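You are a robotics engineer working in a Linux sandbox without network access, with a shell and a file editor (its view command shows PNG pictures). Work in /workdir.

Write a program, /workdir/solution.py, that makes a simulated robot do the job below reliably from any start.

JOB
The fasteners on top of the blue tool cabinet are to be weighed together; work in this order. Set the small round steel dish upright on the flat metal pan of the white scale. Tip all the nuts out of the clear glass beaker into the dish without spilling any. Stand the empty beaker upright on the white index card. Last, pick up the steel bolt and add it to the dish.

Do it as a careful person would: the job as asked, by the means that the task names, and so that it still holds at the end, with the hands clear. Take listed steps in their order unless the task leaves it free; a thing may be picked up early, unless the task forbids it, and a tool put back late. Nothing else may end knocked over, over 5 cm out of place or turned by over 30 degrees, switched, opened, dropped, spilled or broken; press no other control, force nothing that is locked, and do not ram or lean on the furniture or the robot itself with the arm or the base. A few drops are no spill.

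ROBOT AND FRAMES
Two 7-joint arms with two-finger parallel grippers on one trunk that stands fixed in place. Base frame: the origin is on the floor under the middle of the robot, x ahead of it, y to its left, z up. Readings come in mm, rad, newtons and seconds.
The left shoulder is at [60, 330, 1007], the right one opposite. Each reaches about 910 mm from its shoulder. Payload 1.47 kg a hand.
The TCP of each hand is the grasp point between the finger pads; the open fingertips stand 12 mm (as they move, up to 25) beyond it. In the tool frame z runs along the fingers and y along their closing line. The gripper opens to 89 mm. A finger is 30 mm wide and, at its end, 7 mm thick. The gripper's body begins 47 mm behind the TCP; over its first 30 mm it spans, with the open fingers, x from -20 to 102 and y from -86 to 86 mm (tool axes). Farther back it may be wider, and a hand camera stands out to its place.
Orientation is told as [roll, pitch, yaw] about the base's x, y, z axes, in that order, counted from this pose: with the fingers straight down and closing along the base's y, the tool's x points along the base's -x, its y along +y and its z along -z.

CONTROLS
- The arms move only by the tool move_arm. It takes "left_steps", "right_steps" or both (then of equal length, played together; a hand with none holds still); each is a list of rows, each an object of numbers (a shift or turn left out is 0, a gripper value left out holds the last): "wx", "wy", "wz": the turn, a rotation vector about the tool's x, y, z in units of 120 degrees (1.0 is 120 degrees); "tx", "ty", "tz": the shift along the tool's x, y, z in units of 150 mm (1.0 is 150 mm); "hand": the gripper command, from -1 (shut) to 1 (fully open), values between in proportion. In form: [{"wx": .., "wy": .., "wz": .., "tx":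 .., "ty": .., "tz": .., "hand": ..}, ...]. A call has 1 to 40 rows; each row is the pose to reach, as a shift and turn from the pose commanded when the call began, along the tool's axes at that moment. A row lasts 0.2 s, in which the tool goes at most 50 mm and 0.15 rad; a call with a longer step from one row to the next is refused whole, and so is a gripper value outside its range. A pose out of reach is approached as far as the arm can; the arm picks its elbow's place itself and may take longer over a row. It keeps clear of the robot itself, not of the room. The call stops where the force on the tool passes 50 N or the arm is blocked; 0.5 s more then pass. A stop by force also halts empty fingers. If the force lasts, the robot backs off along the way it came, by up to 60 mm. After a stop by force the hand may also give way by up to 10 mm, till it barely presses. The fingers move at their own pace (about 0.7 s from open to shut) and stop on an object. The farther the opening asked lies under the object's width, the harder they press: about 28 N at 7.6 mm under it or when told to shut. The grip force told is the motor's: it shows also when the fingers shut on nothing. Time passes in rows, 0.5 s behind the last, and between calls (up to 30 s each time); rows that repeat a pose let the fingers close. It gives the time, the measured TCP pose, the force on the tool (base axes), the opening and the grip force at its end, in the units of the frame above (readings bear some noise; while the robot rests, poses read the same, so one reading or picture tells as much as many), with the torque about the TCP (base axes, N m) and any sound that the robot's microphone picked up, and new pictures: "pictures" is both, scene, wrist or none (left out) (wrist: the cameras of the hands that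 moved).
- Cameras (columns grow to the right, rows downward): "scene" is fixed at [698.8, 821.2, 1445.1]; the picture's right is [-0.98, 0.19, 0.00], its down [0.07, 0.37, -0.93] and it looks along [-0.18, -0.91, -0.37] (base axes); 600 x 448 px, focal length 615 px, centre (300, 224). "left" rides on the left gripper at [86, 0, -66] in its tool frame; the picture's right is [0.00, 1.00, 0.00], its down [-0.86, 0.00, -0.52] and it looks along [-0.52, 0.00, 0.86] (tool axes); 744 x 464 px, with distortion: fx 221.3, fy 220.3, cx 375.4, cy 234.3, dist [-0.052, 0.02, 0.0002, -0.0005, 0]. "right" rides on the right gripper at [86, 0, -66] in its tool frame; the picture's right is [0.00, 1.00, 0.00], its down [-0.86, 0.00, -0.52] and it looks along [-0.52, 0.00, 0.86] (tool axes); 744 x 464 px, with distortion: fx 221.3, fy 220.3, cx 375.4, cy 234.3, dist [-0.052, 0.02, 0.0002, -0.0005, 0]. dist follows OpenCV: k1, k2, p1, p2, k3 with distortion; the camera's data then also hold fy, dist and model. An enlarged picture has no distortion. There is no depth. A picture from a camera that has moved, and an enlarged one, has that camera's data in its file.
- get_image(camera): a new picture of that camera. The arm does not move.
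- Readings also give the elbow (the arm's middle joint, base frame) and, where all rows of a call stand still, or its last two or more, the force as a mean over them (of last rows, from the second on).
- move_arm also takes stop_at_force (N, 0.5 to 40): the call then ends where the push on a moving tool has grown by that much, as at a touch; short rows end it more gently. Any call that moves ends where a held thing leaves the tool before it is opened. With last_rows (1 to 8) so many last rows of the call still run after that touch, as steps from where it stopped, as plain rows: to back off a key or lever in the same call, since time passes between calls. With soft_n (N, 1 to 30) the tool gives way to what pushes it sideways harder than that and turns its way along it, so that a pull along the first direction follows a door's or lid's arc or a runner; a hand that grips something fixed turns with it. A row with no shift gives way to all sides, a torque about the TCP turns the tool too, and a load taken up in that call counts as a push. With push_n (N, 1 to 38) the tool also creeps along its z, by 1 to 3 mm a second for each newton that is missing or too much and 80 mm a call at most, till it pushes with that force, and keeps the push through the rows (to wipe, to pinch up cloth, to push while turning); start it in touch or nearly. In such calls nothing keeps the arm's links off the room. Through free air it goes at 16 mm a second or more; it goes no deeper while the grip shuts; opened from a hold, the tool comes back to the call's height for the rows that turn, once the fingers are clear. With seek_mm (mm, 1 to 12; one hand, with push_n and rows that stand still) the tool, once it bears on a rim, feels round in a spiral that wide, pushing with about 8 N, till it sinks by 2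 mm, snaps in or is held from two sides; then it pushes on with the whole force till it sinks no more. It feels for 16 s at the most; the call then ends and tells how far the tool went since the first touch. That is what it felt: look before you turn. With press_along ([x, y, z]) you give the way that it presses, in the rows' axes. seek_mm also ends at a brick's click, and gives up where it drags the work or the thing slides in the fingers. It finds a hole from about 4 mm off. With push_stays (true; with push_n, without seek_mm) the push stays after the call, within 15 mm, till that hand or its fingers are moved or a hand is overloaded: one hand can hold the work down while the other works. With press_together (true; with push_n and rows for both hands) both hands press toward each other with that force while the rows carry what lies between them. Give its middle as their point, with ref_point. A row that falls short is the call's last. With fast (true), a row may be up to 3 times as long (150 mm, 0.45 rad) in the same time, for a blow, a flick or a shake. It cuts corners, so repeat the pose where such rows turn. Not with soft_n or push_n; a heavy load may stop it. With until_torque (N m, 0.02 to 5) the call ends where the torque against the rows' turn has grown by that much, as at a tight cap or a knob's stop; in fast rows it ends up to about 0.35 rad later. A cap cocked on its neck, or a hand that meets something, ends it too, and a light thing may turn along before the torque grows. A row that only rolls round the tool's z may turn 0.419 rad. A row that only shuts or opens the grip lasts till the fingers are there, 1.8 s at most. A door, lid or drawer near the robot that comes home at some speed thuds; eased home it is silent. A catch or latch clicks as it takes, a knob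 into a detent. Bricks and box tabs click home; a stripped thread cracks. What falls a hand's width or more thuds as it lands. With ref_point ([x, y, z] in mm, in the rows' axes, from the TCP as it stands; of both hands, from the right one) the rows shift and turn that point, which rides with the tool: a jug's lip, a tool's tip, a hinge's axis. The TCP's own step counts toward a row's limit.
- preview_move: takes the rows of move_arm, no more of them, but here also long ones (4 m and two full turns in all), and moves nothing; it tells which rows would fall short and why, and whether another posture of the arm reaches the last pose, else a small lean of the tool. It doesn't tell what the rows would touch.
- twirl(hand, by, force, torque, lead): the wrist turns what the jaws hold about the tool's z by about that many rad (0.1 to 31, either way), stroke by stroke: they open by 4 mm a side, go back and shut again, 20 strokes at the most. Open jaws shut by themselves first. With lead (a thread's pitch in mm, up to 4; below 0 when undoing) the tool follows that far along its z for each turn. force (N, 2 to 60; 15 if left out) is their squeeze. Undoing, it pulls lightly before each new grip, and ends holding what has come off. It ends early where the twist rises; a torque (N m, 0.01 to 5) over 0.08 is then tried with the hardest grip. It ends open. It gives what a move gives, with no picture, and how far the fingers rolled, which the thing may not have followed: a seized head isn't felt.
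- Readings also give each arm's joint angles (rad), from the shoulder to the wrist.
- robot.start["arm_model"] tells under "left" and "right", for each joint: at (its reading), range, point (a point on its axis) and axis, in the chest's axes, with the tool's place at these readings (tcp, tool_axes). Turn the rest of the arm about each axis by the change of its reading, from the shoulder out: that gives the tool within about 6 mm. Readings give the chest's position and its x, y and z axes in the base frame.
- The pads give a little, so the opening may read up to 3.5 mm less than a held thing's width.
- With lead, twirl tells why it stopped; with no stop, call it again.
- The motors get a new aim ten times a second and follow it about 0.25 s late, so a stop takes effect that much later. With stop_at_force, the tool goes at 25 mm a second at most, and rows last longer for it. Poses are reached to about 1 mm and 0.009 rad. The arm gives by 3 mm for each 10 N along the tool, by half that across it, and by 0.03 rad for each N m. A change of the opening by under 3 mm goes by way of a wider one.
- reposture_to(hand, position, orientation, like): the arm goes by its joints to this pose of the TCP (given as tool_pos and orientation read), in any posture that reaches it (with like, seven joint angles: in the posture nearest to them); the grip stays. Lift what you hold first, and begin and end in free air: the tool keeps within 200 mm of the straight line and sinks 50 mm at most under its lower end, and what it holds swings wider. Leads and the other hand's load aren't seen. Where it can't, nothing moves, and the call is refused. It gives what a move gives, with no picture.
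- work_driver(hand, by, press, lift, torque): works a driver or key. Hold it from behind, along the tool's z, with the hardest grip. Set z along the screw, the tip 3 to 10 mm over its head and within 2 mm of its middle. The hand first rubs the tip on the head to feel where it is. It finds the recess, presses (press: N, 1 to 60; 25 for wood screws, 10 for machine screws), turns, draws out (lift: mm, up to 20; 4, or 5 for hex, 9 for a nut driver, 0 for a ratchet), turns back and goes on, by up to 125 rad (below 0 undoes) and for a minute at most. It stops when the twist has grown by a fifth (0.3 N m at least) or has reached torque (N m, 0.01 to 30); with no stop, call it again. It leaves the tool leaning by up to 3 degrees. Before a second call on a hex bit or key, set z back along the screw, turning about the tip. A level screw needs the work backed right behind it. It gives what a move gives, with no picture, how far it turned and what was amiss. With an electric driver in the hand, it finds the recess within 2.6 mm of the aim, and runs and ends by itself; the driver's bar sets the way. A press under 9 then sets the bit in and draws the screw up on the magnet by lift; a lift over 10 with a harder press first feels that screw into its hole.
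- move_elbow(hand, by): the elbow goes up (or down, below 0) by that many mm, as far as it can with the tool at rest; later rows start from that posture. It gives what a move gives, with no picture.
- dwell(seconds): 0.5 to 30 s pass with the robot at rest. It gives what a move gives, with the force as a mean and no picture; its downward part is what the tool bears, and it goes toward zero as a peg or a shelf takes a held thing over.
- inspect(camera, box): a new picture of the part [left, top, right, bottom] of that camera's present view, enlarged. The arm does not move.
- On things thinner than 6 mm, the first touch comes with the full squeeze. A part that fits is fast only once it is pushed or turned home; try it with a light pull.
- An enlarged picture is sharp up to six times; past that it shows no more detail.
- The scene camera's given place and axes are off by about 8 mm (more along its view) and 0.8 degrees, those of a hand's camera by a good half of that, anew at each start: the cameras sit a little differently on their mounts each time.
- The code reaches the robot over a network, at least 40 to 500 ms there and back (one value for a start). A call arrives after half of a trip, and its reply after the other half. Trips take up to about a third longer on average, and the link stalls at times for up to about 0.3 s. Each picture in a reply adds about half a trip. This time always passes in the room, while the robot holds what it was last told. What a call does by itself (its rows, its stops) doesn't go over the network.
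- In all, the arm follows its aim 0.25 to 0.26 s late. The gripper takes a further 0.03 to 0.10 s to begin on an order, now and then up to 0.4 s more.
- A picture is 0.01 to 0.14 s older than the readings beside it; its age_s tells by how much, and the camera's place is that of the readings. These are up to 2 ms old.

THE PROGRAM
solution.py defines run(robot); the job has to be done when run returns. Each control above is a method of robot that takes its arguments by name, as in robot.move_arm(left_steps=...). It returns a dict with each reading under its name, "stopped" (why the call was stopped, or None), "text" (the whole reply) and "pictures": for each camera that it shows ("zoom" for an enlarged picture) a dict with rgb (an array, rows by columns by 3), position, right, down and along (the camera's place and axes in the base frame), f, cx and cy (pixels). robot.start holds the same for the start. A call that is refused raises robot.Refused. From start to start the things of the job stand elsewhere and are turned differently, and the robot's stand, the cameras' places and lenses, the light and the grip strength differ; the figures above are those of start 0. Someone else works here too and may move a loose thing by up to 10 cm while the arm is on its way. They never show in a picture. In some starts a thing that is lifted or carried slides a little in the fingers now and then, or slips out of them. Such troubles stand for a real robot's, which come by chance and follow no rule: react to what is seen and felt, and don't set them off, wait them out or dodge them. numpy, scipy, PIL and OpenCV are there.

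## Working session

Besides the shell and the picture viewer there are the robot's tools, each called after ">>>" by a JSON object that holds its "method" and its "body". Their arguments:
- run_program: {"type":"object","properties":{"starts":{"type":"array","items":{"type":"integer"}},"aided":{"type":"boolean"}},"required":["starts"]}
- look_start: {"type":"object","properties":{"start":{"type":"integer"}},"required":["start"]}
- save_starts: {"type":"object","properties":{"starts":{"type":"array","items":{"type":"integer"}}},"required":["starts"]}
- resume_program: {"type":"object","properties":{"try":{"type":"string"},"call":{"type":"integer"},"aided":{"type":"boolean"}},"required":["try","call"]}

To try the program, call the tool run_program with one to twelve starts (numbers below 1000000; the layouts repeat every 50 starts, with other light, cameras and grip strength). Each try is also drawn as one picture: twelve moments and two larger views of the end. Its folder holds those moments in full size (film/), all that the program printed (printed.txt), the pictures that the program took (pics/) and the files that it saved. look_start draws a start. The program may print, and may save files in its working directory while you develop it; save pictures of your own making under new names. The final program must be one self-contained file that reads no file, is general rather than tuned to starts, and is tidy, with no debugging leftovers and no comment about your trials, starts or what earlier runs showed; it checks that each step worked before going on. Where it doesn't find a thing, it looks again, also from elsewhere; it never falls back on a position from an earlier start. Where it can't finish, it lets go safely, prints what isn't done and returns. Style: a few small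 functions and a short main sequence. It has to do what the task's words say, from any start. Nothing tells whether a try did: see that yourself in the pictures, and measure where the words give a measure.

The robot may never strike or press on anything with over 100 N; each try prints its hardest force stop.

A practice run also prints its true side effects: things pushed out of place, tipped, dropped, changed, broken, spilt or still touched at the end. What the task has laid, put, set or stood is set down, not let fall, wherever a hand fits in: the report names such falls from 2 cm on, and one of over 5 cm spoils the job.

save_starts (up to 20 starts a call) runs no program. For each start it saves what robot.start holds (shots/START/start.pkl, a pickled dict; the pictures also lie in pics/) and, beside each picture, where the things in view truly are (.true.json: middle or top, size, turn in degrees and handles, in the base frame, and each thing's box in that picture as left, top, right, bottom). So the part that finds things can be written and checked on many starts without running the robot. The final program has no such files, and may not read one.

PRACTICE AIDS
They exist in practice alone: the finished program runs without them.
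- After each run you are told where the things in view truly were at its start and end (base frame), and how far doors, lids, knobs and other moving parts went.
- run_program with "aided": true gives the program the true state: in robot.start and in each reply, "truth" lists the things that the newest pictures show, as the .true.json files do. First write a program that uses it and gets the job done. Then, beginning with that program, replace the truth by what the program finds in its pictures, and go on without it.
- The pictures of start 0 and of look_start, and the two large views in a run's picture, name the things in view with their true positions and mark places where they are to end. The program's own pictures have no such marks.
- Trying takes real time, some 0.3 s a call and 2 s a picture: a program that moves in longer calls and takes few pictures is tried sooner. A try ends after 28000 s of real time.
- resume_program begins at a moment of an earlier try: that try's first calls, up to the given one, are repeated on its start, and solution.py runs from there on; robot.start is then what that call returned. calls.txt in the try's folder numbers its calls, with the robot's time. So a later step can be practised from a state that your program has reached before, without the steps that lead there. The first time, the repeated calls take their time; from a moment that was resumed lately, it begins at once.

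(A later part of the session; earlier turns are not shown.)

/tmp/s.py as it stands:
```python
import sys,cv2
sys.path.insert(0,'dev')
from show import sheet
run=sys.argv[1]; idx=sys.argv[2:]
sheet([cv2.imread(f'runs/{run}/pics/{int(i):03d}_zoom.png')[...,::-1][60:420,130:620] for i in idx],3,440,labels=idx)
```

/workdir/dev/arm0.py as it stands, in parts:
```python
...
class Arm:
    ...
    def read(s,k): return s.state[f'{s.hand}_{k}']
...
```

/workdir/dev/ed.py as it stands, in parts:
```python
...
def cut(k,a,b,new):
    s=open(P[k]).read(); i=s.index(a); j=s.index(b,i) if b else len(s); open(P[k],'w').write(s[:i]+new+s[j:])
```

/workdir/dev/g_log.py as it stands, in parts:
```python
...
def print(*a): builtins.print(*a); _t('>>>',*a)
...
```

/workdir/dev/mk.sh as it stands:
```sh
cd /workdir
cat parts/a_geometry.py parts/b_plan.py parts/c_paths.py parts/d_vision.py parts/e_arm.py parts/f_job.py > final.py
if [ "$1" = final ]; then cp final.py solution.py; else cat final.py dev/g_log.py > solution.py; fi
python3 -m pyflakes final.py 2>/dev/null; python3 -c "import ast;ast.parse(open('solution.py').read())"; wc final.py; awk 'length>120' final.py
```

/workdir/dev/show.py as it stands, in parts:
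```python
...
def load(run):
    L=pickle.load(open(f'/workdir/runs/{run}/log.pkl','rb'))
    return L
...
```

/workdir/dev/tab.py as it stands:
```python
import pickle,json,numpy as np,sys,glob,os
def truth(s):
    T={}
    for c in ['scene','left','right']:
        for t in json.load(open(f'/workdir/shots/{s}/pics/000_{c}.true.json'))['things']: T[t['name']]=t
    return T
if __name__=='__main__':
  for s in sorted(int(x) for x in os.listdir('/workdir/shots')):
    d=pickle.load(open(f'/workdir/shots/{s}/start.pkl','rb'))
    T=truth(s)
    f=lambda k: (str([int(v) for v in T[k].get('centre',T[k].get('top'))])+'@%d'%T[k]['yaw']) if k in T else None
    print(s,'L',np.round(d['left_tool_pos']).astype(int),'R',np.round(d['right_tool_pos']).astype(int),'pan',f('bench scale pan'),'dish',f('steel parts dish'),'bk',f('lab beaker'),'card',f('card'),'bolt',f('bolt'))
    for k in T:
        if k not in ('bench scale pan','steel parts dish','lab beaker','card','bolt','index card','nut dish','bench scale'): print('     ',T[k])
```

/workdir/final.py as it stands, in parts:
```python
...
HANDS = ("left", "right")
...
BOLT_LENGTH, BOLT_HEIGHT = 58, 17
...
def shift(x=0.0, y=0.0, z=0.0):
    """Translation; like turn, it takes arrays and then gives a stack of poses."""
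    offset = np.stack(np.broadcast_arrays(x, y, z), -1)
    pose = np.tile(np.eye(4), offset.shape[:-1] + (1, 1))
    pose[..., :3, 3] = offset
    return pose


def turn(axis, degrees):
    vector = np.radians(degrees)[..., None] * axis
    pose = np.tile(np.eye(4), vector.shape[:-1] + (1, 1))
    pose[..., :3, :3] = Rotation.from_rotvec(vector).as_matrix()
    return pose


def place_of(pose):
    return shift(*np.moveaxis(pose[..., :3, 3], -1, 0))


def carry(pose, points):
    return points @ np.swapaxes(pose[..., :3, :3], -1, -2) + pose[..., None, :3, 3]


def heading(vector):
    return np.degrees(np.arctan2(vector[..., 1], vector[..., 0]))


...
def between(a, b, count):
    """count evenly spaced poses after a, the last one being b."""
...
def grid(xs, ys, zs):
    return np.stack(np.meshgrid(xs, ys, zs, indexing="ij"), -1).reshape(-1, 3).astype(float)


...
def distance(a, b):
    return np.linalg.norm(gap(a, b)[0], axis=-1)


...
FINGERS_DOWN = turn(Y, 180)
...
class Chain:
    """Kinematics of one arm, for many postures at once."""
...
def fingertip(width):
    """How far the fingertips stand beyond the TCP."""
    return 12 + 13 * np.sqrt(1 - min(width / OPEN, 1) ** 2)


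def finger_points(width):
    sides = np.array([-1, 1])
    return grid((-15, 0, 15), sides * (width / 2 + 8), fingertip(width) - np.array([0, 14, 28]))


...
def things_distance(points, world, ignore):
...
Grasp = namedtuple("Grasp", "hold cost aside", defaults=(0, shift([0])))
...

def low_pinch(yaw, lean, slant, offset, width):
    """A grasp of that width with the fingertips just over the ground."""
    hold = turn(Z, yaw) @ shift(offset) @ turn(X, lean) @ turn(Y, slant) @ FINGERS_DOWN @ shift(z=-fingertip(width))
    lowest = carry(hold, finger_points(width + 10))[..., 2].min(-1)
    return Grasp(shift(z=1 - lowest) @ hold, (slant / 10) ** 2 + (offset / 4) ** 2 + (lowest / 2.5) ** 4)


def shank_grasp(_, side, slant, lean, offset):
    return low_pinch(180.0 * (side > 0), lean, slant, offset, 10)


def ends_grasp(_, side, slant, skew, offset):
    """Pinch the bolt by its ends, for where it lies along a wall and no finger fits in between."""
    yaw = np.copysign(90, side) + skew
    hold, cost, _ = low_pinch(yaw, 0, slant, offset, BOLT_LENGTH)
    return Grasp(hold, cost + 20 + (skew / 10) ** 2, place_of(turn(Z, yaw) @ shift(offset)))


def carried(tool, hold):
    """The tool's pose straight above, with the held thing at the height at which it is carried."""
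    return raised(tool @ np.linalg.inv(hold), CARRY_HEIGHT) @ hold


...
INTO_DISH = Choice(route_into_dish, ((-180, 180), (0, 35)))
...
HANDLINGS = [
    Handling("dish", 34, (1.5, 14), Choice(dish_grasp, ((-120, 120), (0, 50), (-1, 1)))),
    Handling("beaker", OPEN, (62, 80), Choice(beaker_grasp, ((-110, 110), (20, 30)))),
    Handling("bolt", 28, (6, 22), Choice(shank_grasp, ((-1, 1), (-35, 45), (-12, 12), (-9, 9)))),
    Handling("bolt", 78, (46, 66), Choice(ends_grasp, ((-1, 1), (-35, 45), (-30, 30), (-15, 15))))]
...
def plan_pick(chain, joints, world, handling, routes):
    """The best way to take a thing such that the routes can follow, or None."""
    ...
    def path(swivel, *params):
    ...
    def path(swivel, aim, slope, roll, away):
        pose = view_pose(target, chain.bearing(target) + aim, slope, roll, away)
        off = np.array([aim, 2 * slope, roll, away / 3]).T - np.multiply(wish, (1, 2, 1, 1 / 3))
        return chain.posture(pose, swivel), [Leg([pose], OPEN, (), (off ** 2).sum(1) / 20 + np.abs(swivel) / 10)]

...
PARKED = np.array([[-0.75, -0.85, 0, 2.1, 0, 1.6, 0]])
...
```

View /tmp/m.png

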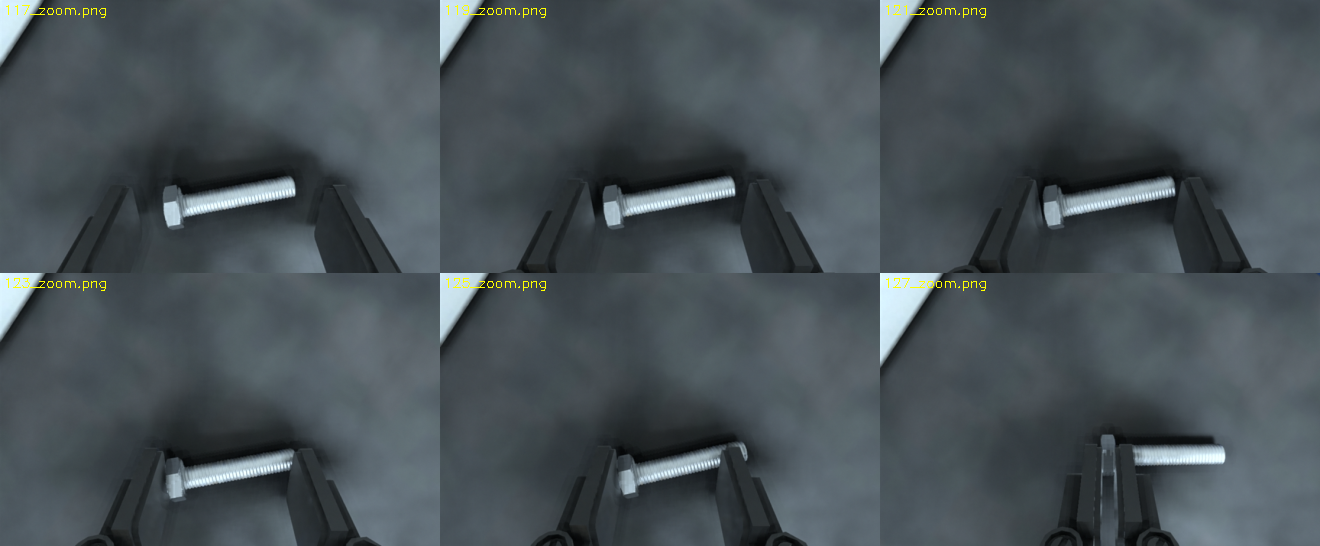

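```bash
cd /workdir && ls dev shots | tr '\n' ' '; echo; cat dev/ed.py; cat dev/h_bolt.py; ls -t dev/*.py | head -8
```

```text
dev: arm0.py base.py corr.pkl d_stub.py d_vision_v1.py dishes.py e1.py e2.py ed.py g_log.py geo.py h_bolt.py h_fault.py h_len.py lab.py lab2.py mk.sh mk_aided.sh mont.py p1.py p1f.py p2.py plan_try.py show.py sift.pkl sum.py survey.pkl tab.py tr.sh v1.py verdict.py vis0.py  shots: 0 1 10 11 12 13 14 15 16 17 18 19 2 20 21 22 23 24 25 26 27 28 29 3 4 5 6 7 8 9 
P={k[0]:'/workdir/parts/%s.py'%k for k in ('a_geometry','b_plan','c_paths','d_vision','e_arm','f_job')}
P['g']='/workdir/dev/g_log.py'
def sub(k,a,b):
    s=open(P[k]).read(); assert s.count(a)==1,(k,s.count(a),a); open(P[k],'w').write(s.replace(a,b))
def cut(k,a,b,new):
    s=open(P[k]).read(); i=s.index(a); j=s.index(b,i) if b else len(s); open(P[k],'w').write(s[:i]+new+s[j:])

# ---- development only: skip the beaker; the bolt is taken up several times
_steps=steps_left
def steps_left(cell): return [s for s in _steps(cell) if s not in (pour_nuts,stand_beaker_on_card)]
dev/h_bolt.py
dev/g_log.py
dev/dishes.py
dev/h_len.py
dev/h_fault.py
dev/verdict.py
dev/sum.py
dev/lab2.py
```

```bash
cd /workdir && cat dev/plan_try.py | head -50; sed -n 1,70p dev/g_log.py
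```

```text
import sys,time,pickle
sys.path.insert(0,'/workdir/dev')
exec(open('/workdir/parts/a_geometry.py').read()); exec(open('/workdir/parts/b_plan.py').read())
np.set_printoptions(precision=2,suppress=True,linewidth=170)
from tab import truth
CAB={0:(0,0),1:(50,50),3:(0,-50),4:(50,50),11:(50,-50),13:(0,-50),16:(50,50),17:(50,-50),24:(0,-50),26:(50,50)}
def true_world(s):
    T=truth(s); w={}
    f=lambda n,z: shift(*(T[n].get('centre') or T[n]['top'])[:2],z)@turn(Z,T[n]['yaw'])
    w['dish']=place_of(f('steel parts dish',960)); w['beaker']=place_of(f('lab beaker',960)); w['card']=f('card',960); w['bolt']=f('bolt',960)
    w['pan']=f('bench scale pan',1030)@turn(Z,90)
    dx,dy=CAB.get(s,(0,0))
    w['cabinet']=shift(612+dx,20+dy,960) if s!=7 else shift(500,-415,960)@turn(Z,-45)
    return w

# ======== development only ========
import pickle
np.set_printoptions(precision=1,suppress=True,linewidth=220)
LOG=[]; TRUTH={}
import builtins
_TR=open('trace.txt','w')
def _t(*a): builtins.print(*a,file=_TR,flush=True)
def print(*a): builtins.print(*a); _t('>>>',*a)
NAMES={'steel parts dish':'dish','lab beaker':'beaker','card':'card','bolt':'bolt','bench scale pan':'pan'}
def _truth(r):
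    nuts=[]
    for t in r.get('truth') or []:
        n=NAMES.get(t['name'])
        if t['name']=='nut': nuts.append([int(v) for v in t['centre']])
        if n:
            c=t.get('centre') or t['top']; o=TRUTH.get(n)
            if o and (np.linalg.norm(np.subtract(c,o.get('centre') or o['top']))>2.5 or abs(t.get('tilt',0)-o.get('tilt',0))>2): _t('      ~',n,[int(v) for v in c],'yaw',t['yaw'],'tilt',t.get('tilt'))
            TRUTH[n]=t
    if nuts and nuts!=TRUTH.get('nuts'):
        TRUTH['nuts']=nuts
        if r.get('pictures'): _t('      ~ nuts',nuts)
class _Spy:
    def __init__(s,robot): s._r=robot; s.start=robot.start; s.Refused=robot.Refused; s.n=0; s.last=dict(robot.start); _truth(robot.start)
    def __getattr__(s,k):
        f=getattr(s._r,k)
        def g(**kw):
            import sys
            fr=sys._getframe(1); names=[]
            while fr and fr.f_code.co_name!='run': names.append(fr.f_code.co_name); fr=fr.f_back
            tag='/'.join(n for n in names[::-1] if n not in('call','work_round','<listcomp>','<genexpr>','move','look'))
            s.n+=1
            try: r=f(**kw)
            except s.Refused as ex:
                _t(f'#{s.n} {tag} REFUSED {ex}',{a:b for a,b in kw.items() if 'steps' not in a}); builtins.print('refused',tag); s.n-=1; raise
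            s.last.update(r)
            h=kw.get('hand') or kw.get('camera') or ('left' if 'left_steps' in kw else 'right')
            if k in('inspect','get_image'):
                p=list(r['pictures'].values())[0]
                pose=shift(*s.last[h+'_tool_pos']) if h!='scene' else np.eye(4)
                if h!='scene': pose[:3,:3]=Rotation.from_euler('xyz',s.last[h+'_orientation']).as_matrix(); pose=pose@FINGERS_DOWN
                _truth(r)
                LOG.append(dict(call=s.n,tag=tag,cam=h,pic=p,tool=pose,w=s.last.get(h+'_gripper_width'),truth=dict(TRUTH),clock=s.last['clock']))
                _t(f"#{s.n} pic{len(LOG)-1} {tag} {h} f={p['f']:.0f}")
            else:
                extra=[l for l in r['text'].split('\n') if not l.startswith(('left_','right_','chest','clock','left joints','right joints','stopped in row'))]
                st=r['stopped'] and ('TOUCH' if 'as much as was asked' in r['stopped'] else 'STOPPED '+r['stopped'])
                _t(f"#{s.n} {r.get('clock')} {tag} {h[0]} {r.get(h+'_tool_pos')} F {r.get(h+'_contact_force')} w {r.get(h+'_gripper_width')} q {np.round(r.get(h+'_joint angles',[]),1).tolist()} {st or ''} {extra or ''}")
                if st and st!='TOUCH' and 'left the tool' not in st or extra and not st: builtins.print(s.n,tag,st,extra)
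                _truth(r)
            return r
        return g
_find=find
def find(name,pictures,world,near,reach):
    import time; t0=time.time(); msg=''; ok=False; w0=dict(world)
    seek,least=SEEKERS[name]
    score,pose=seek(pictures,world,near,reach); ok=score>least
    msg+=f' {score:.2f} {pose[:3,3].round(0).tolist()} yaw {heading(pose[:3,0]):.0f}'
    if ok: world[name]=pose
    t=TRUTH.get(name); err=''
    if t: err=' err %.0f'%np.hypot(*(pose[:2,3]-(t.get('centre') or t['top'])[:2]))
    LOG[-1].setdefault('finds',[]).append(dict(name=name,n=len(pictures),world=w0,near=near,reach=reach,score=score,pose=pose,ok=ok,corr=pictures[-1].correction.copy()))
    _t(f'      find {name} n={len(pictures)}{msg}{err} {"" if ok else "NOT FOUND"} t={time.time()-t0:.1f}')
    return ok
_settle=settle
_ALL=[]
def settle(*a,**k):
    r=_settle(*a,**k); _ALL.append(r[0]); return r
_see=see_hold
def see_hold(picture,name,tool,hold):
```

```bash
cd /workdir && python3 - <<'E'
exec(open('dev/ed.py').read())
cut('c','def low_pinch(','def carried(','''def low_pinch(yaw, lean, slant, offset, width):
    """A grasp of that width with the fingertips just over the ground; offset counts along their end."""
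    hold = turn(Z, yaw) @ turn(X, lean) @ turn(Y, slant) @ FINGERS_DOWN @ shift(offset, 0, -fingertip(width))
    lowest = carry(hold, finger_points(width + 10))[..., 2].min(-1)
    return Grasp(shift(z=1 - lowest) @ hold, (slant / 10) ** 2 + (offset / 4) ** 2 + (lowest / 2.5) ** 4)


def shank_grasp(_, side, slant, lean, offset):
    return low_pinch(180.0 * (side > 0), lean, slant, offset, 10)


def ends_grasp(_, side, slant, skew, short):
    """Pinch the bolt by its ends, for where it lies along a wall and no finger fits in between."""
    yaw = np.copysign(90, side) + skew
    aside = place_of(turn(Z, yaw) @ shift(short))
    hold = aside @ low_pinch(yaw, 0, slant, slant / 6, BOLT_LENGTH).hold
    ends = carry(np.linalg.inv(hold), grid(np.multiply((-0.5, 0.5), BOLT_LENGTH), [0], [5]))
    too_low = np.maximum(ends[..., 2].max(-1) + 3 - fingertip(BOLT_LENGTH), 0)
    return Grasp(hold, 40 + (np.abs(ends[..., 0]).max(-1) / 3) ** 2 + 3 * too_low ** 2, aside)


''')
E
sh dev/mk.sh final; cp old/final_v2.py solution.py
cat > dev/p_bolt.py <<'E'
"""which bolt grasp each version plans: python3 dev/p_bolt.py FILE [n random]"""
import sys,pickle,time
sys.path.insert(0,'/workdir/dev')
exec(open(sys.argv[1]).read())
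from tab import truth
CAB={0:(0,0),1:(50,50),3:(0,-50),4:(50,50),11:(50,-50),13:(0,-50),16:(50,50),17:(50,-50),24:(0,-50),26:(50,50)}
def world_of(s,bolt=None):
    T=truth(s); w={}
    f=lambda n,z: shift(*(T[n].get('centre') or T[n]['top'])[:2],z)@turn(Z,T[n]['yaw'])
    w['card']=f('card',960); w['bolt']=f('bolt',960); w['pan']=f('bench scale pan',1030)@turn(Z,90)
    w['dish']=place_of(w['pan']); w['beaker']=place_of(w['card'])
    dx,dy=CAB.get(s,(0,0)); w['cabinet']=shift(612+dx,20+dy,960)
    return w
def plan(s,w):
    st=pickle.load(open(f'/workdir/shots/{s}/start.pkl','rb'))
    out=[]
    for h in HANDS:
        ch=Chain(st,h)
        for H in HANDLINGS[2:]:
            p=plan_pick(ch,PARKED,w,H,[INTO_DISH])
            if p: out.append((p.cost,h,p))
    if not out: return 'NONE'
    c,h,p=min(out,key=lambda t:t[0]); ends=p.handling.opening>50
    wd=58 if ends else 10
    spots=grid((-29,29),[0],[5]) if ends else grid([0],[0],[7])
    e=carry(np.linalg.inv(p.hold),spots)
    return f"{'ENDS ' if ends else 'shank'} {h[0]} cost {c:4.0f} slant {np.degrees(np.arccos(-p.hold[2,2])):3.0f} x {np.abs(e[:,0]).max():4.1f} cover {fingertip(wd)-e[:,2].max():4.1f}"
cases=[]
w=world_of(26); w['pan']=shift(677,190,1030); w['dish']=shift(670,181,1030); w['beaker']=w['card']=shift(582,-224,960); w['bolt']=shift(756,-50,960)@turn(Z,-45); cases.append(('36',26,w))
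w=world_of(17); w['pan']=shift(710,140,1030); w['dish']=shift(701,130,1030); w['beaker']=w['card']=shift(499,-218,960); w['bolt']=shift(455,71,960)@turn(Z,94); cases.append(('48',17,w))
rng=np.random.default_rng(1)
while len(cases)<int(sys.argv[2]):
    s=int(rng.choice([0,1,3,4,11,13,16,17,24,26])); w=world_of(s)
    loc=shift(rng.uniform(-215,215),rng.uniform(-320,320))@turn(Z,rng.uniform(0,360))
    w['bolt']=w['cabinet']@loc
    pts=carry(w['bolt'],grid(np.linspace(-29,29,5),(-8,8),[5]))
    d=things_distance(pts,w,['bolt']).min()
    if 1<d<(30 if len(cases)%2 else 999) and distance(w['bolt'],w['card'])>90: cases.append((f'{s} at {loc[0,3]:.0f},{loc[1,3]:.0f} yaw {heading(loc[:3,0])%180:.0f} gap {d:.0f}',s,w))
for name,s,w in cases: print(f'{name:34s}',plan(s,w),flush=True)
E
export OMP_NUM_THREADS=1; (timeout 560 python3 dev/p_bolt.py old/final_v2.py 36 > /tmp/v2.txt 2>&1 &) ; timeout 560 python3 dev/p_bolt.py final.py 36 > /tmp/v3.txt 2>&1; sleep 10; paste /tmp/v2.txt /tmp/v3.txt | awk -F'\t' '{printf "%-82s | %s\n",$1,substr($2,36)}'
```

```text
 1180  6652 54273 final.py
36                                 ENDS  r cost   77 slant  27 x 14.4 cover -9.3   | ENDS  r cost   67 slant  44 x 10.5 cover  2.7
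48                                 ENDS  l cost   53 slant   0 x 13.6 cover  5.3   | ENDS  l cost   79 slant  12 x  8.5 cover  3.5
13 at -81,-49 yaw 118 gap 58       shank l cost    8 slant   9 x  3.4 cover  2.8   | shank l cost    8 slant   9 x  0.3 cover  3.5
26 at -188,90 yaw 127 gap 8        shank l cost   23 slant   5 x  8.4 cover  5.0   | shank l cost   23 slant   8 x  6.7 cover  5.0
24 at 130,-198 yaw 29 gap 61       shank r cost   89 slant  24 x  0.1 cover  0.0   | shank r cost   54 slant  29 x  6.0 cover  2.0
24 at -188,208 yaw 59 gap 10       shank l cost   21 slant   4 x  8.6 cover  4.0   | shank l cost   22 slant   4 x  7.7 cover  5.0
24 at -54,-117 yaw 69 gap 121      shank r cost   17 slant   9 x  1.2 cover  3.3   | shank r cost   17 slant   7 x  0.2 cover  3.8
4 at 158,85 yaw 112 gap 14         NONE                                            | NONE
3 at 19,-194 yaw 179 gap 125       shank r cost   19 slant  10 x  6.7 cover  2.4   | shank r cost   19 slant  10 x  1.0 cover  3.4
17 at 180,121 yaw 0 gap 11         NONE                                            | NONE
17 at -42,-131 yaw 125 gap 112     shank r cost   18 slant  12 x  0.8 cover  2.4   | shank r cost   19 slant   8 x  2.3 cover  3.4
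16 at 112,-303 yaw 161 gap 8       shank r cost  107 slant  22 x  6.3 cover -2.2   | shank r cost   76 slant  29 x  7.1 cover  2.0
11 at -10,-238 yaw 80 gap 60       shank r cost   13 slant   7 x  1.2 cover  3.9   | shank r cost   12 slant   8 x  1.4 cover  3.7
26 at -175,84 yaw 42 gap 18        shank l cost   12 slant   9 x  3.0 cover  2.3   | shank l cost   12 slant  12 x  2.3 cover  2.4
11 at 192,-96 yaw 92 gap 19        ENDS  r cost  196 slant  38 x 10.9 cover -13.8  | ENDS  r cost   96 slant  45 x 11.2 cover  2.6
16 at -187,-214 yaw 100 gap 20     shank l cost   24 slant  11 x  4.8 cover  4.3   | shank l cost   21 slant  13 x  5.1 cover  4.1
11 at 25,-1 yaw 153 gap 15         ENDS  r cost   55 slant  22 x 12.2 cover -5.2   | ENDS  r cost  129 slant  25 x  2.7 cover -0.3
26 at -193,-185 yaw 50 gap 3       shank l cost   30 slant   6 x  9.2 cover  3.4   | shank l cost   30 slant   6 x  9.1 cover  3.8
0 at -100,-139 yaw 117 gap 39      shank l cost   15 slant  14 x  2.7 cover  1.9   | shank l cost   13 slant  18 x  5.6 cover  3.5
26 at -3,14 yaw 172 gap 9          ENDS  r cost  105 slant  26 x 17.6 cover -10.3  | ENDS  r cost  125 slant  45 x  8.4 cover  0.5
3 at 18,-184 yaw 100 gap 114       shank r cost   18 slant   9 x  0.0 cover  3.2   | shank r cost   18 slant   9 x  0.7 cover  3.3
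11 at -1,-296 yaw 120 gap 3        shank r cost   20 slant  13 x  5.6 cover  1.5   | shank r cost   20 slant   7 x  7.3 cover  4.0
16 at -193,210 yaw 113 gap 9       ENDS  l cost   36 slant   6 x 16.3 cover  3.3   | shank l cost   37 slant   9 x  7.1 cover  4.4
11 at -172,-15 yaw 50 gap 23       shank l cost   15 slant  13 x  6.8 cover  1.4   | shank l cost   15 slant  18 x  3.8 cover  2.8
4 at 135,-21 yaw 98 gap 66         ENDS  l cost  151 slant  32 x 13.9 cover -12.2  | ENDS  l cost   74 slant  45 x 10.3 cover  2.3
17 at 192,296 yaw 53 gap 4         NONE                                            | NONE
26 at 18,-63 yaw 126 gap 70        shank l cost   42 slant  19 x  0.4 cover  1.2   | shank l cost   26 slant  22 x  6.1 cover  2.9
4 at -176,-186 yaw 177 gap 15      shank l cost    7 slant   8 x  0.5 cover  3.1   | shank l cost    8 slant   9 x  1.0 cover  3.4
4 at -26,-53 yaw 75 gap 80         shank l cost   17 slant  12 x  1.2 cover  2.4   | shank l cost   17 slant  12 x  3.5 cover  2.2
16 at -170,-68 yaw 49 gap 25       shank l cost    6 slant   8 x  0.5 cover  3.8   | shank l cost    6 slant   6 x  0.4 cover  4.2
13 at 24,-49 yaw 150 gap 63        shank r cost   25 slant  10 x  1.5 cover  2.4   | shank l cost   22 slant  24 x  7.5 cover  3.4
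16 at -120,-213 yaw 150 gap 22     shank l cost   25 slant  18 x  1.0 cover  1.2   | shank l cost   18 slant  20 x  3.9 cover  2.3
24 at -147,165 yaw 113 gap 22      ENDS  l cost   29 slant  11 x  7.5 cover  1.1   | shank l cost   29 slant  12 x  5.2 cover  2.4
26 at 199,-151 yaw 77 gap 7        ENDS  r cost  296 slant  44 x  9.0 cover -16.2  | ENDS  r cost  801 slant  45 x  8.7 cover -12.1
13 at 131,-146 yaw 46 gap 63       ENDS  r cost   81 slant  28 x 15.7 cover -10.2  | shank r cost   39 slant  39 x  7.6 cover  1.7
11 at -173,-79 yaw 164 gap 17      shank l cost    6 slant   7 x  2.4 cover  3.6   | shank l cost    6 slant   7 x  0.2 cover  3.5
```

```bash
cd /workdir && python3 - <<'E'
exec(open('dev/ed.py').read())
cut('c','def ends_grasp(','def carried(','''def ends_grasp(_, side, slant, skew, short):
    """Pinch the bolt by its ends, for where it lies along a wall and no finger fits in between.

    Both ends should be well on the pads, whether the wall stops the hand short of its aim or not.
    """
    yaw = np.copysign(90, side) + skew
    aim = low_pinch(yaw, 0, slant, np.clip(slant / 3, -11, 11), BOLT_LENGTH).hold
    aside, ends = place_of(turn(Z, yaw) @ shift(short)), grid(np.multiply((-0.5, 0.5), BOLT_LENGTH), [0], [5])
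    across, _, along = np.hstack([carry(np.linalg.inv(hold), ends) for hold in (aim, aside @ aim)]).T
    beyond = np.maximum(along.max(0) + 3 - fingertip(BOLT_LENGTH), 0)
    return Grasp(aside @ aim, 40 + (np.abs(across).max(0) / 3) ** 2 + 3 * beyond ** 2, aside)


''')
E
sh dev/mk.sh final; cp old/final_v2.py solution.py
export OMP_NUM_THREADS=1; (timeout 560 python3 dev/p_bolt.py old/final_v1.py 36 > /tmp/v1.txt 2>&1 &) ; timeout 560 python3 dev/p_bolt.py final.py 36 > /tmp/v3.txt 2>&1; sleep 10; paste /tmp/v1.txt /tmp/v3.txt | grep "ENDS\|NONE" | awk -F'\t' '{printf "%-82s | %s\n",$1,substr($2,36)}'
```

```text
 1183  6684 54447 final.py
36                                 ENDS  r cost   54 slant  37 x  7.1 cover  0.0   | ENDS  r cost   65 slant  38 x  9.9 cover  2.4
48                                 ENDS  l cost   58 slant  11 x 11.6 cover  2.1   | ENDS  l cost   80 slant  11 x  8.7 cover  3.5
4 at 158,85 yaw 112 gap 14         NONE                                            | NONE
17 at 180,121 yaw 0 gap 11         NONE                                            | NONE
11 at 192,-96 yaw 92 gap 19        ENDS  r cost   78 slant  45 x  9.8 cover  0.2   | ENDS  r cost   96 slant  45 x  9.8 cover  1.6
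11 at 25,-1 yaw 153 gap 15         ENDS  r cost   82 slant  25 x  3.7 cover -0.8   | ENDS  r cost  118 slant  35 x  8.1 cover  0.8
26 at -3,14 yaw 172 gap 9          ENDS  r cost  116 slant  43 x  8.3 cover -0.8   | ENDS  r cost  120 slant  45 x  9.7 cover  0.8
4 at 135,-21 yaw 98 gap 66         ENDS  l cost   75 slant  45 x  8.0 cover -0.4   | ENDS  l cost   82 slant  45 x  9.8 cover  1.7
17 at 192,296 yaw 53 gap 4         NONE                                            | NONE
26 at 199,-151 yaw 77 gap 7        NONE                                            | ENDS  r cost  784 slant  45 x  6.7 cover -12.0
```

```bash
cd /workdir && sh dev/mk.sh final && cmp final.py solution.py && cp final.py old/final_v3.py && rm -rf old/parts_v3 && cp -r parts old/parts_v3 && md5sum solution.py
```

```text
 1183  6684 54447 final.py
006dec607b6998a54d8f40a6cf59daef  solution.py
```

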